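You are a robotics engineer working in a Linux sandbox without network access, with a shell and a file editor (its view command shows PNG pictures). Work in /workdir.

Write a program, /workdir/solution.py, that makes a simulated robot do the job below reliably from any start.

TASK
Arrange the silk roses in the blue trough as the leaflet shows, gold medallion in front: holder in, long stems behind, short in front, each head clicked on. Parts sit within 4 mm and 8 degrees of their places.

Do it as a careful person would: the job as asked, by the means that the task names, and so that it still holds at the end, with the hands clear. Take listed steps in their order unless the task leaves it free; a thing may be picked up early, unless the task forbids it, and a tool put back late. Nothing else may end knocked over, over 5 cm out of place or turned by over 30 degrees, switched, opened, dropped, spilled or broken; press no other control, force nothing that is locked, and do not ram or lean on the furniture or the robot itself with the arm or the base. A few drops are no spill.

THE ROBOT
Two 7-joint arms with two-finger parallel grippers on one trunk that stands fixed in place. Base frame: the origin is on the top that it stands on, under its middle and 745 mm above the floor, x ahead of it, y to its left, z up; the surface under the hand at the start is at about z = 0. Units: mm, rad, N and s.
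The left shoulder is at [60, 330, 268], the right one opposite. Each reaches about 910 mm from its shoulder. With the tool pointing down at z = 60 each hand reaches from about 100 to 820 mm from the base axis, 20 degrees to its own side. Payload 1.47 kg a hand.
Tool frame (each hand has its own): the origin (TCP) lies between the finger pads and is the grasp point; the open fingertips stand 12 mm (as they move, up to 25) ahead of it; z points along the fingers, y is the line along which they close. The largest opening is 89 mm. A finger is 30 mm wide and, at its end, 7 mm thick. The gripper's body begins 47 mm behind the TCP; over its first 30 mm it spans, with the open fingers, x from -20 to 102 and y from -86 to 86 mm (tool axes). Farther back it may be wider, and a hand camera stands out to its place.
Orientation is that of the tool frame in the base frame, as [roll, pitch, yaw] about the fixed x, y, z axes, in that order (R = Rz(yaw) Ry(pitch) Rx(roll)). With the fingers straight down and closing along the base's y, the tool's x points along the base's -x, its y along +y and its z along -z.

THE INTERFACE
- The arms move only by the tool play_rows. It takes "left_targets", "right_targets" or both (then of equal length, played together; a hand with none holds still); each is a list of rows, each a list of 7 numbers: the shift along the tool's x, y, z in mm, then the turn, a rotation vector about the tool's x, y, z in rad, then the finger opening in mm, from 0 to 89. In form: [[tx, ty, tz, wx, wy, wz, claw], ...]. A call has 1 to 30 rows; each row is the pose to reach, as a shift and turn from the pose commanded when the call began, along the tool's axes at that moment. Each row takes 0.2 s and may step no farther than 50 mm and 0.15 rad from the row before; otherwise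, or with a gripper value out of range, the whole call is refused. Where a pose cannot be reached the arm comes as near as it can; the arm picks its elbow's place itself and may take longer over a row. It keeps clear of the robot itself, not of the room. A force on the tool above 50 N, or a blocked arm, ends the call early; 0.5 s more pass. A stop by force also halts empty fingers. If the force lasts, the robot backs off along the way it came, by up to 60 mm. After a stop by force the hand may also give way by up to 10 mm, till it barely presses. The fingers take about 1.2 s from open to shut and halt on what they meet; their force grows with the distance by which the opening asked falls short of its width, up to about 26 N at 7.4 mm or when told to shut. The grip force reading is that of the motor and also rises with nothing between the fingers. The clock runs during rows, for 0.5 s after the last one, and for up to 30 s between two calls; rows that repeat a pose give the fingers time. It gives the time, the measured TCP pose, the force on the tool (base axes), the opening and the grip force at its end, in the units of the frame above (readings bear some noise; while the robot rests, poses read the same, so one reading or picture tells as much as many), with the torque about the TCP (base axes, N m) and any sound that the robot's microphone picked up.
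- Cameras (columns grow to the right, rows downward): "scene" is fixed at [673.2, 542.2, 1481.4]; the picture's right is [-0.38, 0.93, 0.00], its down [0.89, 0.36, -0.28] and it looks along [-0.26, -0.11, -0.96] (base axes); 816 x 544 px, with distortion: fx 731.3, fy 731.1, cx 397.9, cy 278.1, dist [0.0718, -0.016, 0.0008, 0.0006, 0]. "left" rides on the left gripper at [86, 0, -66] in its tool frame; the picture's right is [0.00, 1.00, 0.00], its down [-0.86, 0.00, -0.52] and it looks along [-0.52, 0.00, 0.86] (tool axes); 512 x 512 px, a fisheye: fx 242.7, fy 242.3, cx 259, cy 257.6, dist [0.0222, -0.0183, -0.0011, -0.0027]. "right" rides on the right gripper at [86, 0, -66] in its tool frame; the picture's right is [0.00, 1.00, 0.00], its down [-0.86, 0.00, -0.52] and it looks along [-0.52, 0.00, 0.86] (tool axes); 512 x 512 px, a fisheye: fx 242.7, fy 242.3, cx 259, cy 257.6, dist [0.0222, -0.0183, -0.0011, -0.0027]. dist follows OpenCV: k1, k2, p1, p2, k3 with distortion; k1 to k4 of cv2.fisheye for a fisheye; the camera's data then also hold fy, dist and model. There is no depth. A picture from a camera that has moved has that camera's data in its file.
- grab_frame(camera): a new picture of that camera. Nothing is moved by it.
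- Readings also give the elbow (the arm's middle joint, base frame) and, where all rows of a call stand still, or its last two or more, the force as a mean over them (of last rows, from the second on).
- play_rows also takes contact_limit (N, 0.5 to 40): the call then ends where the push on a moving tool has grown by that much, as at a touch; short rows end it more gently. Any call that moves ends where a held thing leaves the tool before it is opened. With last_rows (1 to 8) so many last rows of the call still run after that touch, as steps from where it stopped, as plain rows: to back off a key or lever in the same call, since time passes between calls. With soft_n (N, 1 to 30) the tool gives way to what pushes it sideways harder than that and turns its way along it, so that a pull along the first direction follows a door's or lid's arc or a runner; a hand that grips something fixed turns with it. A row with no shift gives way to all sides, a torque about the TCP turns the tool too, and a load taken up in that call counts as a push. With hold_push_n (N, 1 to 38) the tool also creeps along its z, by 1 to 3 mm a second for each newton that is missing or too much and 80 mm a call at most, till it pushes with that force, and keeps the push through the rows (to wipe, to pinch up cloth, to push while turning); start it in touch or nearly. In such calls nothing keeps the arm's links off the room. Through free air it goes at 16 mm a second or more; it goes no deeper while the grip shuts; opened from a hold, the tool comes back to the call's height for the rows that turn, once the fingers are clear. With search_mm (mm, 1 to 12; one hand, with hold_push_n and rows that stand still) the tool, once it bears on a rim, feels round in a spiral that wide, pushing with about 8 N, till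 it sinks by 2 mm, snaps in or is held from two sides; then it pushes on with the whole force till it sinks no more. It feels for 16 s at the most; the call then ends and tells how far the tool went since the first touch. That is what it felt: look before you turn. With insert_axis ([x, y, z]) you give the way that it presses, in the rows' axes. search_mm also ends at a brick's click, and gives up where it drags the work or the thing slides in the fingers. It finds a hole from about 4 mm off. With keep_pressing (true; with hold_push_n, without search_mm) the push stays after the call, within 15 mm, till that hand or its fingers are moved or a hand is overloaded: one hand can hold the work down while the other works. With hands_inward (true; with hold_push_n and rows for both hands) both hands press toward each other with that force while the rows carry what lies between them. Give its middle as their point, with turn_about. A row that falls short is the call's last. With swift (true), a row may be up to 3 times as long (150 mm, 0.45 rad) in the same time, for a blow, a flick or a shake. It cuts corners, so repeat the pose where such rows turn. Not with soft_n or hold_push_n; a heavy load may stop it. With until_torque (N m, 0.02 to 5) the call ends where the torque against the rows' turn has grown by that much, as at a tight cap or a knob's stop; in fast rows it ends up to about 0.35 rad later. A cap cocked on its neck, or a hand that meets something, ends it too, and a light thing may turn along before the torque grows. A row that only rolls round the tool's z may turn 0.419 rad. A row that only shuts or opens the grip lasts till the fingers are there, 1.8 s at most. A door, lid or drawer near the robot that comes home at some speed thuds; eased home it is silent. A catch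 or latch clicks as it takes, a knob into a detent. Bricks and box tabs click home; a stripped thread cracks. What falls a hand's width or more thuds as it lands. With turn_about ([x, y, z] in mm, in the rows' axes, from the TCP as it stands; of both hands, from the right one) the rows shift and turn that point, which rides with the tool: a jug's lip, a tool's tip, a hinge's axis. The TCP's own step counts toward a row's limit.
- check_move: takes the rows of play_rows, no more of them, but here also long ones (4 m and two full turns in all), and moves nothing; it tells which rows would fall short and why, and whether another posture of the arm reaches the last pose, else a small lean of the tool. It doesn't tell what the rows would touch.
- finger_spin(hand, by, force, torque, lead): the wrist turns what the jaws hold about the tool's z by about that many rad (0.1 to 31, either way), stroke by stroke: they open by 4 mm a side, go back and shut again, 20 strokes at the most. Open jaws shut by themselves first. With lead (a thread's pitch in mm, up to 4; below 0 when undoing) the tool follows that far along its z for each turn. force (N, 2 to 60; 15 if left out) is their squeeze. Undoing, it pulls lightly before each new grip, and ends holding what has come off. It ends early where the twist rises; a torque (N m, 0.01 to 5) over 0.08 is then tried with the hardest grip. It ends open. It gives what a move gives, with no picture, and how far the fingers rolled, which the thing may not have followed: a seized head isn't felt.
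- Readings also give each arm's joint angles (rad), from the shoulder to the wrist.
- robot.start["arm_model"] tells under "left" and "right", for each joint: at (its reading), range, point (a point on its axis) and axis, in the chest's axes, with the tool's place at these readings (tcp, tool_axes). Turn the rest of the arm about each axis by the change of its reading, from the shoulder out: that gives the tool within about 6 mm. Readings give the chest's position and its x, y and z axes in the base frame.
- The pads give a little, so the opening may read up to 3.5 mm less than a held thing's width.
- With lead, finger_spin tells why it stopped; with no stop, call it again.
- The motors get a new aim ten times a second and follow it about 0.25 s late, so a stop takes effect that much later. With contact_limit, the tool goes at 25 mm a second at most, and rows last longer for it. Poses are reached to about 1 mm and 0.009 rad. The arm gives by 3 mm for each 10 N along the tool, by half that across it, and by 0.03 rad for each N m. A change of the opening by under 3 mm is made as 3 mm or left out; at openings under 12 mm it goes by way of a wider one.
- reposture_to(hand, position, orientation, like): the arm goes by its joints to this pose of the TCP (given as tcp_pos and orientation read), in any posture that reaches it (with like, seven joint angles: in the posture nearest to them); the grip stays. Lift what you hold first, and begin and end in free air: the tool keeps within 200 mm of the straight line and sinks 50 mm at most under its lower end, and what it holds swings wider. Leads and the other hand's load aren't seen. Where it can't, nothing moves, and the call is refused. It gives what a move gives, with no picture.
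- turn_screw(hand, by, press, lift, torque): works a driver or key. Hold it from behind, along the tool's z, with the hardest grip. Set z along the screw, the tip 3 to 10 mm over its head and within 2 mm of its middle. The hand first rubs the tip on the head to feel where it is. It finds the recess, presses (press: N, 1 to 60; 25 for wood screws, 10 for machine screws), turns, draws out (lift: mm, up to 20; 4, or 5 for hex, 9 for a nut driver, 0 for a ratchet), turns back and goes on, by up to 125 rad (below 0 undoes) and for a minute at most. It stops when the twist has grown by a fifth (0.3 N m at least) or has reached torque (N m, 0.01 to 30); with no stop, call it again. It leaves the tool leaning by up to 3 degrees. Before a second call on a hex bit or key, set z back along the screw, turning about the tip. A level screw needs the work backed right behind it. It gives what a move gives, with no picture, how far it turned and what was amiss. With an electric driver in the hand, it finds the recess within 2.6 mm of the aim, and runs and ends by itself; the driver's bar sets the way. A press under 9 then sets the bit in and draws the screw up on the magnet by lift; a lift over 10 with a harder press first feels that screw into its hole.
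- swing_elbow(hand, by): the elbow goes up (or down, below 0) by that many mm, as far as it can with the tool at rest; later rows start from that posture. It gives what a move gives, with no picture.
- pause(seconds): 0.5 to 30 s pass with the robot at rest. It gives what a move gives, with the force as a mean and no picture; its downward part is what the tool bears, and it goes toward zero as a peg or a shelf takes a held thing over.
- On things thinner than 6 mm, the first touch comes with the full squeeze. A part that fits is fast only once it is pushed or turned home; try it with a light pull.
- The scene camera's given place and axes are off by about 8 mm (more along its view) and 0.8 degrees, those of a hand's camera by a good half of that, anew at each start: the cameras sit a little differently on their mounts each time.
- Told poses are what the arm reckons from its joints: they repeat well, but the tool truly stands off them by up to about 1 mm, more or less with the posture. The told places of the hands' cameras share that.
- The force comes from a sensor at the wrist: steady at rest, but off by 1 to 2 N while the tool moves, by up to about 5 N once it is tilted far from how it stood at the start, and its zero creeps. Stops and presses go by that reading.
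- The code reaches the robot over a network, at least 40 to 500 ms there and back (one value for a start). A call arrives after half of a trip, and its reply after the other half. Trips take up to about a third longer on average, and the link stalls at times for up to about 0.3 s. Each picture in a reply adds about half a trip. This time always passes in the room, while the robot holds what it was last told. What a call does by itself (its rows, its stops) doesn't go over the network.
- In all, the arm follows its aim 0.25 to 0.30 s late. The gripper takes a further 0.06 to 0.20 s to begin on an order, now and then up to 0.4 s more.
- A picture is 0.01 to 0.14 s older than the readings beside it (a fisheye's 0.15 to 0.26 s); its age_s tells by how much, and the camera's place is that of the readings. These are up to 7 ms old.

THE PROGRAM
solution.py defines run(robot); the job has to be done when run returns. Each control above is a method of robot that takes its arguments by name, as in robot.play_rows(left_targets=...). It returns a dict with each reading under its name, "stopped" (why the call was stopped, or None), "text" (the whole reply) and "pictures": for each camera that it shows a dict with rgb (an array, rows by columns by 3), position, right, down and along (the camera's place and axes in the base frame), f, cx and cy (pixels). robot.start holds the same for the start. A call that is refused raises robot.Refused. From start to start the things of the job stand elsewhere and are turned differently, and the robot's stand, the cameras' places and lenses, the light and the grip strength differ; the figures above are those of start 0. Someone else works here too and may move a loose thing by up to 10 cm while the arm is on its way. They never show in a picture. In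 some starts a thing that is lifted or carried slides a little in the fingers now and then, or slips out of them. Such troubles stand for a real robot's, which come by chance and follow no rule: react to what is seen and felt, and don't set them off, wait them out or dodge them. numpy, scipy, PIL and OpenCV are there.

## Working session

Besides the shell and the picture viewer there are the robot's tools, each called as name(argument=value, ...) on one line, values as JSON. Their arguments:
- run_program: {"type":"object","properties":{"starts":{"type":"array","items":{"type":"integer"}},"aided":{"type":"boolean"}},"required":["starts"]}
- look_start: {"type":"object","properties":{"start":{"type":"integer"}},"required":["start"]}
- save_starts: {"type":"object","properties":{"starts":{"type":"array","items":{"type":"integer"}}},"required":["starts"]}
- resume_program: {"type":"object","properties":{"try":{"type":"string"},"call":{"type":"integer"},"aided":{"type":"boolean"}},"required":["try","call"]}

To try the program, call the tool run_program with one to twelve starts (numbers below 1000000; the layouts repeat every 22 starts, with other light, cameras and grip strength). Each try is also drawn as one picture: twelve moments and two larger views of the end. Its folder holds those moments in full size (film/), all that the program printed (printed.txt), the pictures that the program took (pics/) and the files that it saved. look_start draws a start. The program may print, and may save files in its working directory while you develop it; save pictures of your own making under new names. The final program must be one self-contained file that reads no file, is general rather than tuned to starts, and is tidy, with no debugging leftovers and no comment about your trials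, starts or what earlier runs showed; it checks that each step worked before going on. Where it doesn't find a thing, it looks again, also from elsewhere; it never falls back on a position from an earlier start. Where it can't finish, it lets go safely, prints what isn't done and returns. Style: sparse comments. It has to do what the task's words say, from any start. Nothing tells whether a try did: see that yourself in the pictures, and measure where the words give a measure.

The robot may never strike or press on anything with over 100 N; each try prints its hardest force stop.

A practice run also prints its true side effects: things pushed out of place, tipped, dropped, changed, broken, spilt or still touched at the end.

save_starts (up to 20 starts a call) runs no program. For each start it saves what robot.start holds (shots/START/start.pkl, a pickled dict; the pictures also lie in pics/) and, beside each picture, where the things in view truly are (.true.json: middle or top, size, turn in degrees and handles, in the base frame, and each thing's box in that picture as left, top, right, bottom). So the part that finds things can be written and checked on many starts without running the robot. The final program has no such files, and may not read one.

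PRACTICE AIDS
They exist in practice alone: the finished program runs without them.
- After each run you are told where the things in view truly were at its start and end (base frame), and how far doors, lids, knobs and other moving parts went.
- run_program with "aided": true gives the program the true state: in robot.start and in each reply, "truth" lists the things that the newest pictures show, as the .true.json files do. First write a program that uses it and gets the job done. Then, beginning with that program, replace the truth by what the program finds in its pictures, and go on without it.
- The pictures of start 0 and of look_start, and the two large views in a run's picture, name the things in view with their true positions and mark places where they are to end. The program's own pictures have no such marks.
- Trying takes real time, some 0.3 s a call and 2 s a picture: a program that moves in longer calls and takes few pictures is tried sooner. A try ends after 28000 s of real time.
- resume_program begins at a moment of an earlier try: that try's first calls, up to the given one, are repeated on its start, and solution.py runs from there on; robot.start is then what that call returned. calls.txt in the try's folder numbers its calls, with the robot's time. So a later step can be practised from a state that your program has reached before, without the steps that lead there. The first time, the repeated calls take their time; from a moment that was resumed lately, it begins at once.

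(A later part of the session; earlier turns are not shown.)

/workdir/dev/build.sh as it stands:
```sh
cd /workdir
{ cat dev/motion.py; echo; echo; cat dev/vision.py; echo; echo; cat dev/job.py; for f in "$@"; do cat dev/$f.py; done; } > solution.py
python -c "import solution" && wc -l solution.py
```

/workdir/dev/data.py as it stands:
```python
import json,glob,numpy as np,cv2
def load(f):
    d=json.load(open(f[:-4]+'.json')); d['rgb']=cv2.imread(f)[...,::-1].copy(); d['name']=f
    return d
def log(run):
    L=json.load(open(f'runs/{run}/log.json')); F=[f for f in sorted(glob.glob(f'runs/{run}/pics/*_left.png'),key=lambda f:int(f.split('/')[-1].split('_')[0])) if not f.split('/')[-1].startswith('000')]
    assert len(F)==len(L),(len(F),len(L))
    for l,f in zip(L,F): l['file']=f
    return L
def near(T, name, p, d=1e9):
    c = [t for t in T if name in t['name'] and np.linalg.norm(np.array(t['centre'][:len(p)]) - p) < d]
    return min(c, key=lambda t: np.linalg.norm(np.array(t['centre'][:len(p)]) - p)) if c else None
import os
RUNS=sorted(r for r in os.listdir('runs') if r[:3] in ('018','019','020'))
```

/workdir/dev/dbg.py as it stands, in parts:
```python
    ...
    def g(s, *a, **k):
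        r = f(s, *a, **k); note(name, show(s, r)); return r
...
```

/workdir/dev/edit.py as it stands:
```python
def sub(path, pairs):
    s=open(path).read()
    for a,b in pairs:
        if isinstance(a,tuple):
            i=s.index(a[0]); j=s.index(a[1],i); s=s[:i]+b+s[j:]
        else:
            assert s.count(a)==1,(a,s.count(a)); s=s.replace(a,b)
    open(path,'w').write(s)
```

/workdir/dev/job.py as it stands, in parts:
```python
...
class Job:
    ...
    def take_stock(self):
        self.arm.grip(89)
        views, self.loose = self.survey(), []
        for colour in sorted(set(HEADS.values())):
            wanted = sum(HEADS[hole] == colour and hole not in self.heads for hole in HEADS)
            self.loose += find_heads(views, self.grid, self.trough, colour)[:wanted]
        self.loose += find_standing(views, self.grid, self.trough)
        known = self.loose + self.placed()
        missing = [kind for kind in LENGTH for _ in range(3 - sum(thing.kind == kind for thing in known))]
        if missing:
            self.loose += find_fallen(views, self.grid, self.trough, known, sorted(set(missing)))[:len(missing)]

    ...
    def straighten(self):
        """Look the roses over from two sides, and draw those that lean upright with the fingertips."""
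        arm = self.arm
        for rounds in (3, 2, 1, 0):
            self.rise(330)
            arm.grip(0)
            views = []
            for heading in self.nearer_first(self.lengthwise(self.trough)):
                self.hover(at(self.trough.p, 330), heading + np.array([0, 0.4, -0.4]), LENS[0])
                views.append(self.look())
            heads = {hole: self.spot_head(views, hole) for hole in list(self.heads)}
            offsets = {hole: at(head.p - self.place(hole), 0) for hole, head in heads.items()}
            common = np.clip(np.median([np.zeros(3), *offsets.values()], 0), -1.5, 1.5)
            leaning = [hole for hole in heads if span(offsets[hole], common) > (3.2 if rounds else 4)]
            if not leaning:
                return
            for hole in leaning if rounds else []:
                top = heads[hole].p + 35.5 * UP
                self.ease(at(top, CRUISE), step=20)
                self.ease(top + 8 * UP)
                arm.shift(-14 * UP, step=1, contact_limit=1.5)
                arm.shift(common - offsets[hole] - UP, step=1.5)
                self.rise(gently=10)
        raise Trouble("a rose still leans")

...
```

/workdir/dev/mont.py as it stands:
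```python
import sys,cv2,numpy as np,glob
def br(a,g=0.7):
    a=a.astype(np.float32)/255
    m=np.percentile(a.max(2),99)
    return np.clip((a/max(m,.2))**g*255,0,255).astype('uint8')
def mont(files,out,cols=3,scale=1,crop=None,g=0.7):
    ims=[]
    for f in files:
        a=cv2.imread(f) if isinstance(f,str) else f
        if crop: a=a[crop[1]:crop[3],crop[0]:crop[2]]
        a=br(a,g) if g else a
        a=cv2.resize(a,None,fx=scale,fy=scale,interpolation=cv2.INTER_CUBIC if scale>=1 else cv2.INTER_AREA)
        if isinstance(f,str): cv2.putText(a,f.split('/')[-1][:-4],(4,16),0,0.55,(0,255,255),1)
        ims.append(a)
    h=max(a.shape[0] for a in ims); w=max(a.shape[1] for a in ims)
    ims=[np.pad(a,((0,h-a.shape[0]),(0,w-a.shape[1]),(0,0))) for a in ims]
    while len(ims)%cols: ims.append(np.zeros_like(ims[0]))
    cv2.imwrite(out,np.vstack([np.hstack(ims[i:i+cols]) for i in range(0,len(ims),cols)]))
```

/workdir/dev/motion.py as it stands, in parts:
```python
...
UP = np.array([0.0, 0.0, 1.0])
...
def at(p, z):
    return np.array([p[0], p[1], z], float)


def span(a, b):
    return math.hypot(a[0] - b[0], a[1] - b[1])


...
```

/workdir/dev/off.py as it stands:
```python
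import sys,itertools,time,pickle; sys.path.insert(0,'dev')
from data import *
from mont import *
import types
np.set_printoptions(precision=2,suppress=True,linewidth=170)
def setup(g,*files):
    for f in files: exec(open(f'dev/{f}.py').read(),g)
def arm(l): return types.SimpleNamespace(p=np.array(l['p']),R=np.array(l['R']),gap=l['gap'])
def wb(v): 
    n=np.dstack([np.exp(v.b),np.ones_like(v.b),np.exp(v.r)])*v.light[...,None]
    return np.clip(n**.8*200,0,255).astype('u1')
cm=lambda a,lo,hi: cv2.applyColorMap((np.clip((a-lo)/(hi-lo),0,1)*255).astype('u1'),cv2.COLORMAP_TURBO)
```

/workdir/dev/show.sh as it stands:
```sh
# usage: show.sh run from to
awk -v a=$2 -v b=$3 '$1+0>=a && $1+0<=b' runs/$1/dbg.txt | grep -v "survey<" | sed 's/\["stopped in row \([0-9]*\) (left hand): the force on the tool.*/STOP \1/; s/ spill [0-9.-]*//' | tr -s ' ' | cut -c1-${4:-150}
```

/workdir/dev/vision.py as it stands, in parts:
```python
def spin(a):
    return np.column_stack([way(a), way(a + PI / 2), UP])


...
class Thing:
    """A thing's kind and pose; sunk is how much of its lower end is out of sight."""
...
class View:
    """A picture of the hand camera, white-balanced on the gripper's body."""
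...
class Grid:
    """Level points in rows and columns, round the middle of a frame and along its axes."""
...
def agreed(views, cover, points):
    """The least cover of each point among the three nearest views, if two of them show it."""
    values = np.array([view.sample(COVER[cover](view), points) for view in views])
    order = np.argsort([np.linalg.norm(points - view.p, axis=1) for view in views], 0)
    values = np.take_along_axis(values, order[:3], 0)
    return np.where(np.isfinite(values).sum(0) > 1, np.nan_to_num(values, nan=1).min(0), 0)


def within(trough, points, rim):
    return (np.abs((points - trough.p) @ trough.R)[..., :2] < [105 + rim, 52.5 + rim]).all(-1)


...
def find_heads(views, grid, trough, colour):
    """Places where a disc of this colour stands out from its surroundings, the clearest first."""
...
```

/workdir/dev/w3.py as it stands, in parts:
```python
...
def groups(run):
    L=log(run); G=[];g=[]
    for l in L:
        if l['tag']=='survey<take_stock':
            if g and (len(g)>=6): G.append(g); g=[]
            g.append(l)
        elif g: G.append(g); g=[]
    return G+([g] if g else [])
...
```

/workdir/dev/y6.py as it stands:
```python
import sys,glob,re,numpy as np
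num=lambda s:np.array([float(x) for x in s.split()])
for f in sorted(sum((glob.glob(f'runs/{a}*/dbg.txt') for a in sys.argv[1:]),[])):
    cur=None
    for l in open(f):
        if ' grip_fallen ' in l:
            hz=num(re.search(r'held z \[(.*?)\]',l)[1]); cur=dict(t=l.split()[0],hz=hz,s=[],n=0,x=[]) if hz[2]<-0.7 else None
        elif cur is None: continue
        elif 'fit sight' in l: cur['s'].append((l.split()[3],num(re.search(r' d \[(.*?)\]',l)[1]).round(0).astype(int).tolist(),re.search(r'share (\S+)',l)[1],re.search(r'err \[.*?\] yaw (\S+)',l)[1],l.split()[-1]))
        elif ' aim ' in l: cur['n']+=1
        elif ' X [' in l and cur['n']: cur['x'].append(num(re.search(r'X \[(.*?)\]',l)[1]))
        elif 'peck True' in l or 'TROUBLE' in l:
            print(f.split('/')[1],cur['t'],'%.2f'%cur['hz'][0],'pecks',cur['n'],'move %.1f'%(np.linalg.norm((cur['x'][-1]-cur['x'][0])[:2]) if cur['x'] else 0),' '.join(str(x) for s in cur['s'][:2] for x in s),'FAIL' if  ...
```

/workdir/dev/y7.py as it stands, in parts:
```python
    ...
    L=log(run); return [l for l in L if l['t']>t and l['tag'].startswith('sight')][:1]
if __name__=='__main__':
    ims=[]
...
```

```bash
cd /workdir && sh dev/show.sh 046_start436 715 780 210; sh dev/show.sh 040_start319 725 790 210;  sh dev/show.sh 046_start429 680 720 210
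```

```text
 718.3 aim [322.22 363.5 211. ]
 720.5 X [322.1 363.2 202. ] [-0.3 0.3 1.5] STOP 8
 722.5 X [321.9 364. 200.3] [0.2 0.2 1.8] ['heard: snap', "stopped in row 5 (left hand): the force on the tool changed by as much as was asked; the commanded pose now lies on the row's line, as far along as the
 724.8 put_head 
 726.0 look 97 crown<<lambda> [323.3 364.2 255.3] 1.59 64.1
 726.0 fit spot_head white [321.71 364.35 195.5 ] d [-2.17 0.35 0. ] dyaw 0.0 share 0.99 err [ 0.71 0.35 -0. ] yaw 89.0 tilt 0.0/0
 731.4 look 98 straighten<attempt [352.1 212.4 330.2] 1.57 0.0
 735.2 look 99 straighten<attempt [351.7 384. 329.9] -1.57 0.0
 735.2 fit spot_head pink [379.06 232.13 160.5 ] d [-0.93 0.08 0. ] dyaw 0.0 share 0.95 err [ 1.06 -0.87 -0. ] yaw -90.0 tilt 0.0/0
 735.2 fit spot_head yellow [376.88 298.43 160.5 ] d [-3.06 0.37 0. ] dyaw 0.0 share 0.94 err [-0.12 -0.57 -0. ] yaw -90.0 tilt 0.0/0
 735.2 fit spot_head pink [374.62 365.34 160.5 ] d [-5.27 1.29 0. ] dyaw 0.0 share 0.92 err [ 0.62 0.34 -0. ] yaw -90.0 tilt 0.0/2
 735.2 fit spot_head white [317.46 228.52 195.5 ] d [-6.54 -3.48 0. ] dyaw 0.0 share 0.96 err [ 0.46 -0.48 -0. ] yaw -90.0 tilt 0.0/2
 735.2 fit spot_head red [321.84 298.51 195.5 ] d [-2.1 0.51 0. ] dyaw 0.0 share 0.92 err [ 0.84 -0.49 -0. ] yaw -90.0 tilt 0.0/0
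 735.2 fit spot_head white [322.13 363.57 195.5 ] d [-1.75 -0.43 0. ] dyaw 0.0 share 0.95 err [ 1.13 -0.43 -0. ] yaw 89.0 tilt 0.0/0
 745.0 X [374.5 364.7 194.5] [-0.6 -0.1 0.7] STOP 12
 759.9 X [317.9 228.5 229.6] [-0.2 0.3 1. ] STOP 12
 768.0 look 100 straighten<attempt [351.9 384.2 330.2] -1.57 0.0
 772.0 look 101 straighten<attempt [352.2 211.4 329.9] 1.57 0.0
 772.0 fit spot_head pink [379.14 232.01 160.5 ] d [-0.85 -0.04 0. ] dyaw 0.0 share 0.95 err [ 1.14 -0.99 -0. ] yaw -90.0 tilt 0.0/0
 772.0 fit spot_head yellow [376.86 298.36 160.5 ] d [-3.08 0.31 0. ] dyaw 0.0 share 0.94 err [-0.14 -0.64 -0. ] yaw -90.0 tilt 0.0/0
 772.0 fit spot_head pink [378.91 364.81 160.5 ] d [-0.98 0.76 0. ] dyaw 0.0 share 0.91 err [ 0.91 -0.19 -0. ] yaw -90.0 tilt 0.0/0
 772.0 fit spot_head white [323.45 232.37 195.5 ] d [-0.55 0.36 0. ] dyaw 0.0 share 0.97 err [ 1.45 -0.63 -0. ] yaw -90.0 tilt 0.0/0
 772.0 fit spot_head red [321.75 298.33 195.5 ] d [-2.19 0.33 0. ] dyaw 0.0 share 0.92 err [ 0.75 -0.67 -0. ] yaw -90.0 tilt 0.0/0
 772.0 fit spot_head white [321.67 363.48 195.5 ] d [-2.21 -0.53 0. ] dyaw 0.0 share 0.95 err [ 0.67 -0.52 -0. ] yaw 89.0 tilt 0.0/0
 772.0 look 102 run_<run [352.2 211.4 329.9] 1.57 0.0
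 730.1 aim [287.66 210.19 211.9 ]
 731.8 X [287.7 210.3 208.1] [-0.4 -0.4 0.9] STOP 6
 735.8 aim [285.96 211.69 204.9 ]
 737.0 X [285.8 211.8 208. ] [-0.3 -0.7 1.1] STOP 3
 740.9 aim [287.56 208.99 206. ]
 742.2 X [288.2 209.4 208.1] [-0.5 -0.5 0.9] STOP 3
 746.1 aim [284.86 211.09 205.8 ]
 747.4 X [285. 210.9 208.1] [-0.3 -0.6 0.9] STOP 3
 750.3 aim [288.26 212.29 205.9 ]
 752.1 X [288.4 212.6 201.6] [-0.1 -0.3 1.6] STOP 6
 754.1 X [286.9 212.4 200.1] [ 0. -0.1 2.2] ['heard: snap', "stopped in row 5 (left hand): the force on the tool changed by as much as was asked; the commanded pose now lies on the row's line, as far along as t
 756.5 put_head 
 757.8 look 91 crown<<lambda> [287.4 211.6 255.2] -1.07 63.7
 757.8 fit spot_head red [284.9 209.88 195.5 ] d [-2.51 -1.33 0. ] dyaw 0.0 share 0.95 err [-1.1 -0.12 0. ] yaw 63.0 tilt 0.0/0
 771.2 look 92 pick_head<crown [255.1 574.9 140.1] 1.61 69.4
 771.2 fit pick_head white [251.25 573.96 52. ] d [-3.31 -1.99 0. ] dyaw 0.0 share 0.98 err [-0.75 -0.04 -0.5 ] yaw 1.2 tilt 0.0/0
 773.6 look 93 pick_head<crown [251.8 574.8 99.6] 1.62 69.4
 773.6 fit pick_head white [251.07 573.91 52. ] d [-0.18 -0.05 0. ] dyaw 0.0 share 0.97 err [-0.93 -0.09 -0.5 ] yaw 1.2 tilt 0.0/0
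 778.3 take white [ 0.34 -0. 5.9 ] gap 48.3
 782.2 lift [-0.5 -0.3 -0.1]
 788.4 look 94 track<approach [317.5 150.3 275.3] -1.07 48.3
 788.4 fit refit_trough trough [262.46 198.41 0. ] d [-0.35 0.57 0. ] dyaw -0.0 share 0.99 err [-0.54 -0.59 0. ] yaw -0.5 tilt 0.0/0
 681.4 take white [-0.67 0. 5.1 ] gap 48.4
 685.2 lift [ 0.2 -0.1 -0.1]
 691.5 look 94 track<approach [321.1 154.9 274.9] -1.07 48.4
 691.5 fit refit_trough trough [261.87 198.45 0. ] d [-0.79 -0.28 0. ] dyaw -0.3 share 0.99 err [-1.13 -0.55 0. ] yaw -0.6 tilt 0.0/0
 697.5 aim [316.77 152. 211.5 ]
 699.8 X [317.9 151.7 201.5] [ 0.3 -0.1 2.2] STOP 9
 701.7 X [317.5 151.6 200. ] [0.4 0.2 2.3] ['heard: snap', "stopped in row 5 (left hand): the force on the tool changed by as much as was asked; the commanded pose now lies on the row's line, as far along as th
 703.9 put_head 
 705.1 look 95 crown<<lambda> [318.8 154. 255.3] -1.07 63.6
 705.1 fit spot_head white [315.38 153.08 195.5 ] d [-3.57 -1.25 0. ] dyaw 0.0 share 0.96 err [-1.62 -0.92 0. ] yaw 60.0 tilt 0.0/0
 710.4 look 96 straighten<attempt [221.5 274.4 330.4] -1.07 0.0
 714.6 look 97 straighten<attempt [304.5 123.4 329.7] 2.07 0.0
 714.6 fit spot_head pink [205.1 243.23 160.5 ] d [-1.27 0.1 0. ] dyaw 0.0 share 0.92 err [-0.9 0.23 0. ] yaw 21.0 tilt 0.0/0
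 714.6 fit spot_head yellow [236.28 185.75 160.5 ] d [-1.83 0.49 0. ] dyaw 0.0 share 0.90 err [-0.72 -0.25 0. ] yaw 61.0 tilt 0.0/0
 714.6 fit spot_head pink [265.98 126.73 160.5 ] d [-3.87 -0.66 0. ] dyaw 0.0 share 0.95 err [-1.02 -1.27 0. ] yaw 61.0 tilt 0.0/0
 714.6 fit spot_head white [255.02 269.86 195.5 ] d [-0.45 -0.2 0. ] dyaw 0.0 share 0.97 err [ 0.02 -0.14 0. ] yaw 61.0 tilt 0.0/0
 714.6 fit spot_head red [285.9 210.89 195.5 ] d [-1.31 -1.31 0. ] dyaw 0.0 share 0.91 err [-0.1 -0.11 0. ] yaw 60.0 tilt 0.0/0
 714.6 fit spot_head white [315.42 153.19 195.5 ] d [-3.53 -1.13 0. ] dyaw 0.0 share 0.95 err [-1.58 -0.81 0. ] yaw 60.0 tilt 0.0/0
 714.6 look 98 run_<run [304.5 123.4 329.7] 2.07 0.0
```

```bash
cd /workdir && grep -B7 -A3 TROUBLE runs/046_start434/dbg.txt | cut -c1-200; grep -B4 -A8 TROUBLE runs/046_start438/dbg.txt | cut -c1-200;  python - <<'EOF'
import json
L=json.load(open('/workdir/runs/046_start438/log.json'))
for l in L[17:27]: print(round(l['t']),l['tag'],[(t['centre'],t['yaw']) for t in l['truth'] if 'holder' in t['name']])
EOF
python dev/y6.py 046
```

```text
 764.6 put_head 
 765.9 look 94 crown<<lambda> [272.7 311.3 256. ] 1.58 64.0
 765.9   fit spot_head red [273.68 311.46 195.5 ] d [0.99 0.12 0.  ] dyaw 0.0 share 0.94 err [ 1.68 -0.54 -0.  ] yaw -90.0 tilt 0.0/0
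 784.3 look 95 pick_head<crown [554.7 557.4 140.8] 1.57 70.0
 784.3   fit pick_head white [576.03 563.01  52.  ] d [21.01  6.14  0.  ] dyaw 0.0 share 0.99 err [293.03 -86.99  -0.5 ] yaw 0.2 tilt 0.0/0
 787.1 look 96 pick_head<crown [576.9 562.8  99.6] 1.57 70.0
 787.1   fit pick_head white [587.85 574.67  52.  ] d [11.82 11.66  0.  ] dyaw 0.0 share 1.00 err [304.85 -75.33  -0.5 ] yaw 0.2 tilt 0.0/0
 787.1 TROUBLE the head has moved
 799.9 look 97 survey<take_stock [366.1 662.5 274.9] -3.14 88.8
 801.3 look 98 survey<take_stock [427.2 548.8 275.2] -3.14 88.8
 803.8 look 99 survey<take_stock [366.8 435.9 275.2] -3.13 88.8
  92.5   fit refit_trough trough [387.49 239.11   0.  ] d [ 0.27 -0.57  0.  ] dyaw 0.1 share 0.97 err [-0.51  0.11 -0.  ] yaw -0.3 tilt 0.0/0
  92.5   fit refit_trough trough [387.49 239.11   0.  ] d [ 0.27 -0.57  0.  ] dyaw 0.1 share 0.97 err [-0.51  0.11 -0.  ] yaw -0.3 tilt 0.0/0
  98.2 look 18 pick_holder<put_holder [491.  137.9 149.9] 0.8 88.8
 102.0   X [492.3 137.8 101.4] [-0.1  0.3  0.6] ["stopped in row 4 (left hand): the force on the tool changed by as much as was asked; the commanded pose now lies on the row's line, as far along as th
 102.0 TROUBLE the hand touched something
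 108.0 look 19 track<approach [345.7 195.9 214.7] 0.8 88.3
 108.0   fit refit_trough trough [387.73 239.09   0.  ] d [ 0.24 -0.02  0.  ] dyaw 0.1 share 0.98 err [-0.27  0.09 -0.  ] yaw -0.2 tilt 0.0/0
 108.0   fit refit_trough trough [387.73 239.09   0.  ] d [ 0.24 -0.02  0.  ] dyaw 0.1 share 0.98 err [-0.27  0.09 -0.  ] yaw -0.2 tilt 0.0/0
 113.7 look 20 pick_holder<put_holder [492.1 138.5 150. ] 0.8 88.3
 119.4 look 21 pick_holder<put_holder [442.7 110.  149.7] 0.82 88.3
 125.4 take holder [-0.83  0.   28.3 ] gap 9.9
 128.7 lift [ 0.2  0.1 -1.1]
 128.7 look 22 track<put_holder [442.7 110.8 228.3] 0.81 9.9
92 track<approach [([492.0, 138.0, 43.0], 46.0)]
98 pick_holder<put_holder [([492.0, 138.0, 43.0], 46.0)]
108 track<approach [([444.0, 110.0, 43.0], 47.0)]
114 pick_holder<put_holder [([444.0, 110.0, 43.0], 47.0)]
119 pick_holder<put_holder [([444.0, 110.0, 43.0], 47.0)]
129 track<put_holder [([443.0, 111.0, 190.0], 46.0)]
131 put_holder<g [([387.0, 239.0, 190.0], 46.0)]
134 put_holder<g [([388.0, 239.0, 141.0], 46.0)]
149 track<approach [([388.0, 240.0, 70.0], 46.0)]
155 survey<take_stock [([388.0, 240.0, 70.0], 46.0)]
046_start432 341.5 -0.57 pecks 1 move 0.0 long [-14, 2, 5] 0.85 11.4 9.9/8 long [-4, -1, -4] 0.87 -7.3 2.6/2 
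046_start434 518.7 -0.56 pecks 1 move 0.0 short [-1, 0, 2] 0.66 15.5 0.8/1 short [0, 0, 2] 0.66 15.3 0.4/1 
```

```bash
cd /workdir && cat > dev/z5.py <<'EOF'
from off import *
import glob
setup(globals(),'motion','vision','job')
def scores(views,grid,trough,colour):
    points = grid.points + 48 * UP
    cover = agreed(views, colour, points).reshape(grid.shape)
    radius = grid.step * np.hypot(*np.mgrid[-20:21, -20:21])
    disc, around = radius < 20, (radius > 30) & (radius < 38)
    score = cv2.filter2D(cover, -1, disc / disc.sum() - around / around.sum()).ravel()
    score[within(trough, points, 15)] = 0
    out=[]
    while score.max()>0.25:
        p=points[score.argmax()]; out.append((p,score.max())); score[np.linalg.norm(points-p,axis=1)<40]=0
    return out,cover
if __name__=='__main__':
  for d in sorted(sum((glob.glob(f'runs/{a}*') for a in sys.argv[1:]),[])):
    run=d.split('/')[1]; L=log(run); groups=[]; prev=''
    for l in L:
        if l['tag'].startswith('survey<take'):
            if not prev.startswith('survey<take'): groups.append([])
            groups[-1].append(l)
        prev=l['tag']
    for S in groups:
        if len(S[0]['placed'])<6: continue
        vs=[View(load(l['file']),arm(l),np.array(l['mount'])) for l in S]
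        T=sum((l['truth'] for l in S),[]); g=lambda k:[t for t in T if k in t['name']]
        trough=Thing('trough',at(g('trough')[0]['centre'],0),spin(np.radians(g('trough')[0]['yaw']))); b=g('board')[0]
        board=Thing('b',at(b['centre'],0),spin(np.radians(b['yaw']))); grid=Grid(board,1000,420,2); s=''
        for c in ('white','pink','red','yellow'):
            out,cover=scores(vs,grid,trough,c); s+=' '+c[0]+':'
            for p,v in out:
                t=min(g('silk'),key=lambda t:span(t['centre'],p))
                s+=' %.2f'%v+('' if span(t['centre'],p)<10 and c in t['name'] else '(%s)'%t['name'][0] if span(t['centre'],p)<10 else '!%s'%((p-board.p)@board.R)[:2].round().astype(int))
        print(run,round(S[0]['t']),s)
EOF
python dev/z5.py 046 040
```

```text
040_start16 720  w: 0.98 0.98 0.52![ 248 -188] 0.48![ 122 -188] 0.38![  24 -188] 0.37![-136 -188] 0.35![-276 -194] 0.34![ -24 -188] 0.32![ -96 -188] 0.31![ 288 -194] 0.28![-366 -188] 0.28![-188 -188] 0.27![-500   98] p: 1.00 1.00 0.99(r) r: 0.96 0.94(p) 0.94(p) y: 0.99
040_start19 683  w: 0.92 0.88 0.49![  86 -186] 0.48![338 208] 0.46![-368 -210] 0.45![ 192 -182] 0.41![292 188] 0.34![ 290 -208] 0.33![396 178] 0.33![  12 -190] 0.33![-296 -210] 0.32![-138 -198] 0.29![ -54 -194] 0.29![-222 -210] 0.26![238 208] 0.25![ 236 -180] p: 1.00 0.99 0.91(r) r: 0.90(p) 0.90(p) 0.83 y: 0.92
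040_start20 470  w: 0.97 0.97 0.64![-392  102] 0.63![-500   98] 0.60![-384  168] 0.59![ 262 -210] 0.53![ 158 -184] 0.46![-116 -178] 0.46![ 226 -192] 0.42![  20 -180] 0.42![-210 -178] 0.40![ 58 208] 0.39![-442   88] 0.38![-396 -210] 0.37![-408  208] 0.34![ 104 -210] 0.31![ -76 -180] 0.29![-254 -178] 0.26![-320 -174] 0.25![ -38 -194] p: 1.00 1.00 0.94(r) r: 0.99(p) 0.99(p) 0.87 y: 1.00
040_start319 503  w: 1.00 0.99 0.75![ 118 -210] 0.72![ 252 -210] 0.67![  22 -210] 0.53![ -78 -210] 0.50![-134 -210] 0.49![ -20 -210] 0.43![ 158 -210] 0.40![-242 -210] 0.38![-180 -210] 0.29![ 292 -208] p: 1.00 1.00 1.00(r) r: 0.99 0.91(p) 0.89(p) y: 0.98
040_start330 500  w: 1.00 1.00 0.86![ 244 -210] 0.78![ 102 -210] 0.51![ -36 -210] 0.46![ 20 158] 0.42![-114 -184] 0.42![   8 -200] 0.39![ 158 -198] 0.39![-210 -182] 0.39![-156 -210] 0.36![-408 -210] 0.35![-284 -210] 0.26![-386 -168] 0.25![-324 -170] p: 1.00 1.00 1.00(r) r: 0.98 0.92(p) 0.91(p) y: 0.98
040_start4 486  w: 0.97 0.91 0.71![ 238 -210] 0.54![ 108 -210] 0.45![  24 -184] 0.28![ -80 -180] 0.28![ 14 208] 0.27![ -34 -208] p: 1.00 1.00 0.98(r) r: 0.95(p) 0.94(p) 0.94 y: 1.00
040_start42 788  w: 1.00 0.99 0.57![-500   86] 0.48![ -48 -192] 0.46![-188 -192] 0.45![  84 -192] 0.44![ 220 -192] 0.44![-406  178] 0.40![  18 -186] 0.38![-108 -180] 0.32![ 164 -186] 0.28![-384  134] 0.26![ 258 -210] p: 1.00 1.00 0.96(r) r: 0.94(p) 0.91 0.87(p) y: 0.98
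040_start64 493  w: 1.00 0.99 0.60![ 108 -210] 0.50![-420  208] 0.43![  16 -210] 0.42![ -32 -210] 0.42![ 234 -208] 0.41![-172 -210] 0.38![-390  164] 0.37![-474  116] 0.30![-100 -178] 0.26![-390  116] 0.25![ 168 -180] p: 1.00 1.00 1.00(r) r: 0.97 0.91(p) 0.89(p) y: 0.97
046_start418 575  w: 1.00 0.96 0.65![ 146 -210] 0.59![  48 -198] 0.45![ 104 -210] 0.44![-500  138] 0.43![-20 208] 0.42![-142 -188] 0.40![-314 -210] 0.40![ -78 -194] 0.38![-278 -182] 0.37![-212 -184] 0.35![ 30 160] 0.30![-412 -178] p: 1.00 1.00 0.99(r) r: 0.97(p) 0.97 0.96(p) y: 0.99
046_start427 468  w: 0.99 0.97 0.57![-258 -210] 0.51![  54 -186] 0.43![-500  114] 0.40![ -74 -192] 0.35![-128 -194] 0.34![-310 -210] 0.34![  94 -184] 0.34![-184 -194] 0.33![ 182 -182] 0.30![ 136 -184] 0.29![-364 -210] p: 1.00 1.00 0.98(r) r: 0.95 0.95(p) 0.93(p) y: 0.99
046_start428 544  w: 0.93 0.92 0.86![ 102 -210] 0.65![-174 -210] 0.64![  12 -210] 0.52![ -40 -210] 0.42![ 216 -210] 0.35![ -80 -208] 0.34![-284 -210] 0.32![204 208] 0.30![ 272 -210] 0.30![302 208] p: 1.00 1.00 0.95(r) r: 0.89(p) 0.87(p) 0.87 y: 0.98
046_start429 435  w: 1.00 1.00 0.66![-500  132] 0.52![276 208] 0.52![360 208] 0.50![ 108 -210] 0.47![ -42 -210] 0.35![-162 -210] 0.35![-256 -210] 0.35![ 148 -210] 0.33![  68 -210] p: 1.00 1.00 0.99(r) r: 0.98 0.95(p) 0.91(p) y: 0.98
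046_start432 538  w: 1.00 0.99 0.49![ 116 -196] 0.47![ -10 -210] 0.45![-394 -210] 0.39![ -96 -180] 0.35![-284 -178] p: 1.00 1.00 0.98(r) r: 0.96 0.89(p) 0.87(p) y: 0.90
046_start434 558  w: 0.95 0.88 0.87![ 244 -210] 0.58![ -24 -210] 0.50![-500  132] 0.43![ 124 -194] 0.37![-274 -192] 0.37![ -82 -194] 0.33![-126 -192] 0.32![  72 -190] 0.29![-192 -194] p: 1.00 1.00 0.99(r) r: 0.97(p) 0.96(p) 0.95 y: 1.00
046_start434 800  w: 0.85 0.64![ 290 -210] 0.45![ -86 -210] 0.45![-500   84] 0.43![  86 -210] 0.42![  42 -210] 0.41![ 232 -210] 0.37![-176 -210] 0.34![-318 -210] 0.34![-126 -210] 0.32![-268 -210] 0.31![ 330 -210] p: r: y:
046_start436 495  w: 1.00 0.99 0.78![ -18 -210] 0.60![ 248 -206] 0.49![-500  128] 0.46![ 124 -194] 0.39![  60 -192] 0.37![ -78 -192] 0.35![-274 -192] 0.32![-374 -202] 0.29![-160 -190] p: 1.00 1.00 0.98(r) r: 0.96 0.92(p) 0.92(p) y: 0.99
046_start438 481  w: 1.00 0.98 0.58![-386  154] 0.53![ 108 -196] 0.39![-500  118] 0.36![-106 -182] 0.30![-292 -180] 0.27![-400 -210] p: 1.00 1.00 1.00(r) r: 0.99 0.90(p) 0.88(p) y: 0.96
```

```bash
cd /workdir && cat > dev/z6.py <<'EOF'
from z5 import *
for d in sorted(sum((glob.glob(f'runs/{a}*') for a in sys.argv[1:]),[])):
    run=d.split('/')[1]; L=log(run); groups=[]; prev=''
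    for l in L:
        if l['tag'].startswith('survey<take'):
            if not prev.startswith('survey<take'): groups.append([])
            groups[-1].append(l)
        prev=l['tag']
    for S in groups:
        vs=[View(load(l['file']),arm(l),np.array(l['mount'])) for l in S]
        T=sum((l['truth'] for l in S),[]); g=lambda k:[t for t in T if k in t['name']]
        if not g('board'): continue
        trough=Thing('trough',at(g('trough')[0]['centre'],0),spin(np.radians(g('trough')[0]['yaw']))); b=g('board')[0]
        board=Thing('b',at(b['centre'],0),spin(np.radians(b['yaw']))); grid=Grid(board,780,300,2); s=''
        for c in ('white',):
            out,cover=scores(vs,grid,trough,c); s+=' '+c[0]+':'
            for p,v in out:
                t=min(g('silk'),key=lambda t:span(t['centre'],p))
                s+=' %.2f'%v+('' if span(t['centre'],p)<10 and c in t['name'] else '(%s)'%t['name'][0] if span(t['centre'],p)<10 else '!%s'%((p-board.p)@board.R)[:2].round().astype(int))
        print(run,round(S[0]['t']),s)
EOF
python dev/z6.py 046 040; grep -l "slipped" runs/*/printed.txt | grep -v "04[1-5]_" | while read f; do echo $f $(grep slipped $f | head -3); done; ls runs | cut -c1-3 | sort | uniq -c | tail -28 | tr '\n' ' '
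```

```text
040_start16 147  w: 1.00 0.98 0.33![-390   92]
040_start16 720  w: 0.98 0.98 0.29![-390  120]
040_start19 120  w: 0.94 0.89 0.29![-390   72]
040_start19 438  w: 0.96 0.90
040_start19 683  w: 0.92 0.88 0.38![-390   44]
040_start20 137  w: 0.96 0.91 0.71![-390  110] 0.31![-326 -150]
040_start20 470  w: 0.97 0.97 0.64![-388  104]
040_start319 133  w: 1.00 0.98 0.25![-390   90]
040_start319 503  w: 1.00 0.99
040_start330 130  w: 1.00 0.97 0.28![-390  102]
040_start330 500  w: 1.00 1.00
040_start4 120  w: 0.92 0.91
040_start4 486  w: 0.97 0.91
040_start42 146  w: 1.00 0.99 0.45![-388  110]
040_start42 497  w: 1.00 1.00 0.54![-390  134]
040_start42 571  w: 1.00 1.00 0.44![-388  138]
040_start42 788  w: 1.00 0.99 0.51![-390  142]
040_start64 168  w: 0.98 0.98 0.52![-388  148] 0.33![-390  108]
040_start64 493  w: 1.00 0.99 0.47![-390  142]
046_start418 143  w: 0.99 0.98
046_start418 575  w: 1.00 0.96
046_start427 134  w: 0.99 0.96
046_start427 468  w: 0.99 0.97
046_start428 131  w: 0.91 0.89
046_start428 544  w: 0.93 0.92
046_start429 120  w: 1.00 1.00
046_start429 435  w: 1.00 1.00
046_start432 126  w: 1.00 1.00
046_start432 538  w: 1.00 0.99
046_start434 118  w: 0.91 0.91
046_start434 558  w: 0.95 0.88
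046_start434 800  w: 0.85
046_start436 129  w: 1.00 0.99
046_start436 495  w: 1.00 0.99
046_start438 155  w: 1.00 0.99 0.57![-390  116]
046_start438 481  w: 1.00 0.98 0.55![-388  134]
runs/023_start36/printed.txt holder: it slipped out of the fingers (holder)
runs/027_start126/printed.txt short stem: it slipped out of the fingers (short)
runs/027_start148/printed.txt letting go: it slipped out of the fingers (short)
runs/028_start124/printed.txt letting go: it slipped out of the fingers (long)
runs/036_start323/printed.txt letting go: it slipped out of the fingers (long) short stem: it slipped out of the fingers (short)
runs/040_start19/printed.txt letting go: it slipped out of the fingers (short)
runs/040_start42/printed.txt letting go: it slipped out of the fingers (short)
      1 017       1 018       6 019       8 020       2 021       6 023       4 024       8 025       1 026       6 027       8 028       1 029       1 030       1 031       1 032      10 033       1 034       4 035      12 036       4 037       1 038       8 040      12 041       8 042       8 043       8 044       8 045       8 046 
```

```bash
cd /workdir/dev && python - <<'EOF'
from edit import sub
sub('job.py', [
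("find_heads(views, self.grid, self.trough, colour)[:wanted]", "find_heads(views, Grid(self.board, 760, 300, 2), self.trough, colour)[:wanted]"),
("""            leaning = [hole for hole in heads if span(offsets[hole], common) > (3.2 if rounds else 4)]
""", """            leaning = [hole for hole, offset in offsets.items()
                       if max(span(offset, common), np.linalg.norm(offset) - 1) > (3.2 if rounds else 4)]
"""),
])
EOF
cd .. && sh dev/build.sh dbg drop && awk 'length>120' dev/motion.py dev/vision.py dev/job.py
```

```text
1416 solution.py
```

run_program(starts=[42,36,1,6,38,7], aided=true)

```text
start 42: the program ran to its end; ended at 1713 s after 948 calls; force stops 0; side effects: none; picture: runs/047_start42/film.png
truly, at the start (base frame, mm): blue flower trough middle [388.0, 239.0, 47.0], turned 46.0 degrees; green stem holder middle [492.0, 138.0, 43.0], turned 46.0 degrees; long rose stem middle [140.0, 21.0, 73.0], turned 136.0 degrees; long rose stem middle [192.0, 74.0, 73.0], turned 136.0 degrees; long rose stem middle [245.0, 128.0, 73.0], turned 136.0 degrees; short rose stem middle [233.0, -70.0, 56.0], turned 136.0 degrees; short rose stem middle [285.0, -17.0, 56.0], turned 136.0 degrees; short rose stem middle [338.0, 37.0, 56.0], turned 136.0 degrees; white silk rose middle [643.0, 349.0, 42.0], turned 46.0 degrees; red silk rose middle [500.0, 375.0, 42.0], turned 46.0 degrees; white silk rose middle [615.0, 492.0, 42.0], turned 46.0 degrees; pink silk rose middle [586.0, 291.0, 42.0], turned 46.0 degrees; yellow silk rose middle [701.0, 408.0, 42.0], turned 46.0 degrees; pink silk rose middle [558.0, 433.0, 42.0], turned 46.0 degrees; rose leaflet middle [334.0, 631.0, 133.0], turned 56.0 degrees; brown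 work board middle [421.0, 208.0, 16.0], turned 46.0 degrees
truly, at the end (base frame, mm): blue flower trough middle [389.0, 239.0, 47.0], turned 46.0 degrees; green stem holder middle [386.0, 239.0, 70.0], turned 45.0 degrees; long rose stem middle [320.0, 212.0, 108.0], turned -134.0 degrees; long rose stem middle [413.0, 305.0, 108.0], turned 46.0 degrees; long rose stem middle [366.0, 259.0, 108.0], turned 45.0 degrees; short rose stem middle [360.0, 173.0, 91.0], turned 44.0 degrees; short rose stem middle [453.0, 266.0, 91.0], turned -135.0 degrees; short rose stem middle [406.0, 219.0, 91.0], turned 45.0 degrees; white silk rose middle [643.0, 349.0, 42.0], turned 46.0 degrees; red silk rose middle [500.0, 375.0, 42.0], turned 46.0 degrees; white silk rose middle [615.0, 492.0, 42.0], turned 46.0 degrees; pink silk rose middle [586.0, 291.0, 42.0], turned 45.0 degrees; yellow silk rose middle [701.0, 408.0, 42.0], turned 46.0 degrees; pink silk rose middle [558.0, 433.0, 42.0], turned 46.0 degrees; brown work board middle [421.0, 208.0, 16.0], turned 46.0 degrees
long stem: it slipped out of the fingers (long)
long stem: the stem doesn't go into its hole
short stem: it slipped out of the fingers (short)
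short stem: it slipped out of the fingers (short)
short stem: the hand touched something
short stem: the hand touched something

start 36: the program ran to its end; ended at 1446 s after 722 calls; force stops 0; side effects: none; picture: runs/047_start36/film.png
truly, at the start (base frame, mm): blue flower trough middle [311.0, 327.0, 47.0], turned 91.0 degrees; green stem holder middle [456.0, 330.0, 43.0], turned 91.0 degrees; long rose stem middle [281.0, -21.0, 22.0], turned 55.0 degrees; long rose stem middle [291.0, 72.0, 73.0], turned -179.0 degrees; long rose stem middle [289.0, 147.0, 73.0], turned -179.0 degrees; short rose stem middle [422.0, -1.0, 56.0], turned -179.0 degrees; short rose stem middle [421.0, 74.0, 56.0], turned -179.0 degrees; short rose stem middle [419.0, 149.0, 56.0], turned -179.0 degrees; white silk rose middle [411.0, 586.0, 42.0], turned 91.0 degrees; red silk rose middle [292.0, 502.0, 42.0], turned 91.0 degrees; white silk rose middle [289.0, 666.0, 42.0], turned 91.0 degrees; pink silk rose middle [412.0, 504.0, 42.0], turned 91.0 degrees; yellow silk rose middle [409.0, 668.0, 42.0], turned 91.0 degrees; pink silk rose middle [291.0, 584.0, 42.0], turned 91.0 degrees; brown work board middle [356.0, 328.0, 16.0], turned 91.0 degrees; rose leaflet middle [9.0, 658.0, 133.0], turned 89.0 degrees
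truly, at the end (base frame, mm): blue flower trough middle [311.0, 327.0, 47.0], turned 91.0 degrees; green stem holder middle [310.0, 328.0, 70.0], turned 91.0 degrees; long rose stem middle [283.0, 262.0, 108.0], turned -91.0 degrees; long rose stem middle [282.0, 328.0, 108.0], turned 92.0 degrees; long rose stem middle [281.0, 394.0, 108.0], turned 90.0 degrees; short rose stem middle [339.0, 262.0, 91.0], turned -86.0 degrees; short rose stem middle [337.0, 395.0, 91.0], turned 93.0 degrees; short rose stem middle [338.0, 329.0, 91.0], turned 100.0 degrees; white silk rose middle [411.0, 586.0, 42.0], turned 91.0 degrees; red silk rose middle [292.0, 502.0, 42.0], turned 91.0 degrees; white silk rose middle [289.0, 666.0, 42.0], turned 91.0 degrees; pink silk rose middle [412.0, 504.0, 42.0], turned 91.0 degrees; yellow silk rose middle [409.0, 668.0, 42.0], turned 91.0 degrees; pink silk rose middle [291.0, 584.0, 42.0], turned 91.0 degrees; brown work board middle [356.0, 328.0, 16.0], turned 91.0 degrees
long stem: it slipped out of the fingers (long)
short stem: it slipped out of the fingers (short)
short stem: it slipped out of the fingers (short)
short stem: the fingers don't get down beside the stem
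short stem: none is seen
short stem: none is seen
short stem: the fingers don't get down beside the stem
short stem: the fingers don't get down beside the stem
short stem: there is no room for the hand at the hole

start 1: the program ran to its end; ended at 1371 s after 668 calls; force stops 0; side effects: none; picture: runs/047_start1/film.png
truly, at the start (base frame, mm): blue flower trough middle [306.0, 272.0, 47.0], turned 88.0 degrees; green stem holder middle [434.0, 297.0, 43.0], turned -93.0 degrees; long rose stem middle [267.0, -57.0, 73.0], turned 178.0 degrees; long rose stem middle [270.0, 18.0, 73.0], turned 178.0 degrees; long rose stem middle [273.0, 93.0, 73.0], turned 178.0 degrees; short rose stem middle [397.0, -62.0, 56.0], turned 178.0 degrees; short rose stem middle [400.0, 13.0, 56.0], turned 178.0 degrees; short rose stem middle [403.0, 88.0, 56.0], turned 178.0 degrees; white silk rose middle [421.0, 524.0, 42.0], turned 88.0 degrees; red silk rose middle [298.0, 447.0, 42.0], turned 88.0 degrees; white silk rose middle [305.0, 611.0, 42.0], turned 88.0 degrees; pink silk rose middle [418.0, 442.0, 42.0], turned 88.0 degrees; yellow silk rose middle [425.0, 606.0, 42.0], turned 88.0 degrees; pink silk rose middle [301.0, 529.0, 42.0], turned 88.0 degrees; brown work board middle [350.0, 270.0, 16.0], turned 88.0 degrees
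truly, at the end (base frame, mm): blue flower trough middle [306.0, 272.0, 47.0], turned 88.0 degrees; green stem holder middle [304.0, 273.0, 70.0], turned -93.0 degrees; long rose stem middle [279.0, 340.0, 108.0], turned 86.0 degrees; long rose stem middle [276.0, 274.0, 108.0], turned 87.0 degrees; long rose stem middle [273.0, 208.0, 108.0], turned -93.0 degrees; short rose stem middle [334.0, 338.0, 91.0], turned 88.0 degrees; short rose stem middle [329.0, 206.0, 91.0], turned -93.0 degrees; short rose stem middle [332.0, 271.0, 91.0], turned 88.0 degrees; white silk rose middle [421.0, 524.0, 42.0], turned 88.0 degrees; red silk rose middle [298.0, 447.0, 42.0], turned 88.0 degrees; white silk rose middle [305.0, 611.0, 42.0], turned 88.0 degrees; pink silk rose middle [418.0, 442.0, 42.0], turned 88.0 degrees; yellow silk rose middle [425.0, 606.0, 42.0], turned 88.0 degrees; pink silk rose middle [301.0, 529.0, 42.0], turned 88.0 degrees; brown work board middle [350.0, 270.0, 16.0], turned 88.0 degrees
long stem: it slipped out of the fingers (long)
long stem: it slipped out of the fingers (long)
short stem: it slipped out of the fingers (short)

start 6: the program ran to its end; ended at 938 s after 487 calls; force stops 0; side effects: none; picture: runs/047_start6/film.png
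truly, at the start (base frame, mm): blue flower trough middle [304.0, 350.0, 47.0], turned 93.0 degrees; green stem holder middle [446.0, 337.0, 43.0], turned 89.0 degrees; long rose stem middle [270.0, 11.0, 73.0], turned 179.0 degrees; long rose stem middle [271.0, 86.0, 73.0], turned 179.0 degrees; long rose stem middle [273.0, 161.0, 73.0], turned 179.0 degrees; short rose stem middle [400.0, 8.0, 56.0], turned 179.0 degrees; short rose stem middle [401.0, 83.0, 56.0], turned 179.0 degrees; short rose stem middle [403.0, 158.0, 56.0], turned 179.0 degrees; white silk rose middle [412.0, 595.0, 42.0], turned 89.0 degrees; red silk rose middle [290.0, 515.0, 42.0], turned 89.0 degrees; white silk rose middle [293.0, 679.0, 42.0], turned 89.0 degrees; pink silk rose middle [410.0, 513.0, 42.0], turned 89.0 degrees; yellow silk rose middle [413.0, 677.0, 42.0], turned 89.0 degrees; pink silk rose middle [292.0, 597.0, 42.0], turned 89.0 degrees; brown work board middle [346.0, 339.0, 16.0], turned 89.0 degrees
truly, at the end (base frame, mm): blue flower trough middle [304.0, 350.0, 47.0], turned 93.0 degrees; green stem holder middle [303.0, 350.0, 70.0], turned 92.0 degrees; long rose stem middle [271.0, 415.0, 108.0], turned 92.0 degrees; long rose stem middle [277.0, 282.0, 108.0], turned -90.0 degrees; long rose stem middle [274.0, 348.0, 108.0], turned 92.0 degrees; short rose stem middle [333.0, 285.0, 91.0], turned 93.0 degrees; short rose stem middle [328.0, 417.0, 91.0], turned 93.0 degrees; short rose stem middle [331.0, 350.0, 91.0], turned 92.0 degrees; white silk rose middle [412.0, 595.0, 42.0], turned 89.0 degrees; red silk rose middle [290.0, 515.0, 42.0], turned 89.0 degrees; white silk rose middle [293.0, 679.0, 42.0], turned 89.0 degrees; pink silk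 rose middle [410.0, 513.0, 42.0], turned 89.0 degrees; yellow silk rose middle [413.0, 677.0, 42.0], turned 89.0 degrees; pink silk rose middle [292.0, 597.0, 42.0], turned 89.0 degrees; brown work board middle [347.0, 339.0, 16.0], turned 89.0 degrees
long stem: it slipped out of the fingers (long)
long stem: it slipped out of the fingers (long)
short stem: it slipped out of the fingers (short)

start 38: the program ran to its end; ended at 903 s after 468 calls; force stops 0; side effects: none; picture: runs/047_start38/film.png
truly, at the start (base frame, mm): blue flower trough middle [300.0, 312.0, 47.0], turned 90.0 degrees; green stem holder middle [445.0, 312.0, 43.0], turned 90.0 degrees; long rose stem middle [276.0, -19.0, 73.0], turned -180.0 degrees; long rose stem middle [276.0, 56.0, 73.0], turned -180.0 degrees; long rose stem middle [275.0, 131.0, 73.0], turned -180.0 degrees; short rose stem middle [471.0, -80.0, 11.0], turned 58.0 degrees; short rose stem middle [406.0, 57.0, 56.0], turned -180.0 degrees; short rose stem middle [405.0, 132.0, 56.0], turned -180.0 degrees; white silk rose middle [404.0, 569.0, 42.0], turned 90.0 degrees; red silk rose middle [284.0, 486.0, 42.0], turned 90.0 degrees; white silk rose middle [283.0, 650.0, 42.0], turned 90.0 degrees; pink silk rose middle [404.0, 487.0, 42.0], turned 90.0 degrees; yellow silk rose middle [403.0, 651.0, 42.0], turned 90.0 degrees; pink silk rose middle [284.0, 568.0, 42.0], turned 90.0 degrees; rose leaflet middle [22.0, 658.0, 133.0], turned 97.0 degrees; brown work board middle [345.0, 312.0, 16.0], turned 90.0 degrees
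truly, at the end (base frame, mm): blue flower trough middle [300.0, 312.0, 47.0], turned 90.0 degrees; green stem holder middle [298.0, 311.0, 70.0], turned 90.0 degrees; long rose stem middle [270.0, 244.0, 108.0], turned 91.0 degrees; long rose stem middle [270.0, 377.0, 108.0], turned 90.0 degrees; long rose stem middle [269.0, 311.0, 108.0], turned 90.0 degrees; short rose stem middle [326.0, 245.0, 91.0], turned -89.0 degrees; short rose stem middle [325.0, 377.0, 91.0], turned -89.0 degrees; short rose stem middle [326.0, 310.0, 91.0], turned 90.0 degrees; white silk rose middle [404.0, 569.0, 42.0], turned 90.0 degrees; red silk rose middle [284.0, 486.0, 42.0], turned 90.0 degrees; white silk rose middle [283.0, 650.0, 42.0], turned 90.0 degrees; pink silk rose middle [404.0, 487.0, 42.0], turned 90.0 degrees; yellow silk rose middle [403.0, 651.0, 42.0], turned 90.0 degrees; pink silk rose middle [284.0, 568.0, 42.0], turned 90.0 degrees; brown work board middle [345.0, 312.0, 16.0], turned 90.0 degrees
long stem: it slipped out of the fingers (long)
short stem: it slipped out of the fingers (short)

start 7: the program ran to its end; ended at 664 s after 437 calls; force stops 0; side effects: none; picture: runs/047_start7/film.png
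truly, at the start (base frame, mm): blue flower trough middle [309.0, 347.0, 47.0], turned 92.0 degrees; green stem holder middle [455.0, 376.0, 43.0], turned -105.0 degrees; long rose stem middle [296.0, 16.0, 73.0], turned -178.0 degrees; long rose stem middle [293.0, 91.0, 73.0], turned -178.0 degrees; long rose stem middle [290.0, 166.0, 73.0], turned -178.0 degrees; short rose stem middle [426.0, 21.0, 56.0], turned -178.0 degrees; short rose stem middle [423.0, 96.0, 56.0], turned -178.0 degrees; short rose stem middle [420.0, 171.0, 56.0], turned -178.0 degrees; white silk rose middle [405.0, 608.0, 42.0], turned 92.0 degrees; red silk rose middle [288.0, 521.0, 42.0], turned 92.0 degrees; white silk rose middle [283.0, 685.0, 42.0], turned 92.0 degrees; pink silk rose middle [408.0, 526.0, 42.0], turned 92.0 degrees; yellow silk rose middle [403.0, 689.0, 42.0], turned 92.0 degrees; pink silk rose middle [285.0, 603.0, 42.0], turned 92.0 degrees; rose leaflet middle [23.0, 639.0, 133.0], turned 95.0 degrees; brown work board middle [354.0, 349.0, 16.0], turned 92.0 degrees
truly, at the end (base frame, mm): blue flower trough middle [309.0, 347.0, 47.0], turned 92.0 degrees; green stem holder middle [309.0, 347.0, 70.0], turned -88.0 degrees; long rose stem middle [279.0, 411.0, 108.0], turned 92.0 degrees; long rose stem middle [280.0, 345.0, 108.0], turned 93.0 degrees; long rose stem middle [284.0, 280.0, 108.0], turned -87.0 degrees; short rose stem middle [340.0, 282.0, 91.0], turned 92.0 degrees; short rose stem middle [335.0, 414.0, 91.0], turned 93.0 degrees; short rose stem middle [338.0, 348.0, 91.0], turned 92.0 degrees; white silk rose middle [405.0, 608.0, 42.0], turned 92.0 degrees; red silk rose middle [288.0, 521.0, 42.0], turned 92.0 degrees;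 white silk rose middle [283.0, 685.0, 42.0], turned 92.0 degrees; pink silk rose middle [408.0, 526.0, 42.0], turned 92.0 degrees; yellow silk rose middle [403.0, 689.0, 42.0], turned 92.0 degrees; pink silk rose middle [285.0, 603.0, 42.0], turned 92.0 degrees; brown work board middle [354.0, 349.0, 16.0], turned 92.0 degrees
long stem: it slipped out of the fingers (long)
short stem: it slipped out of the fingers (short)
```

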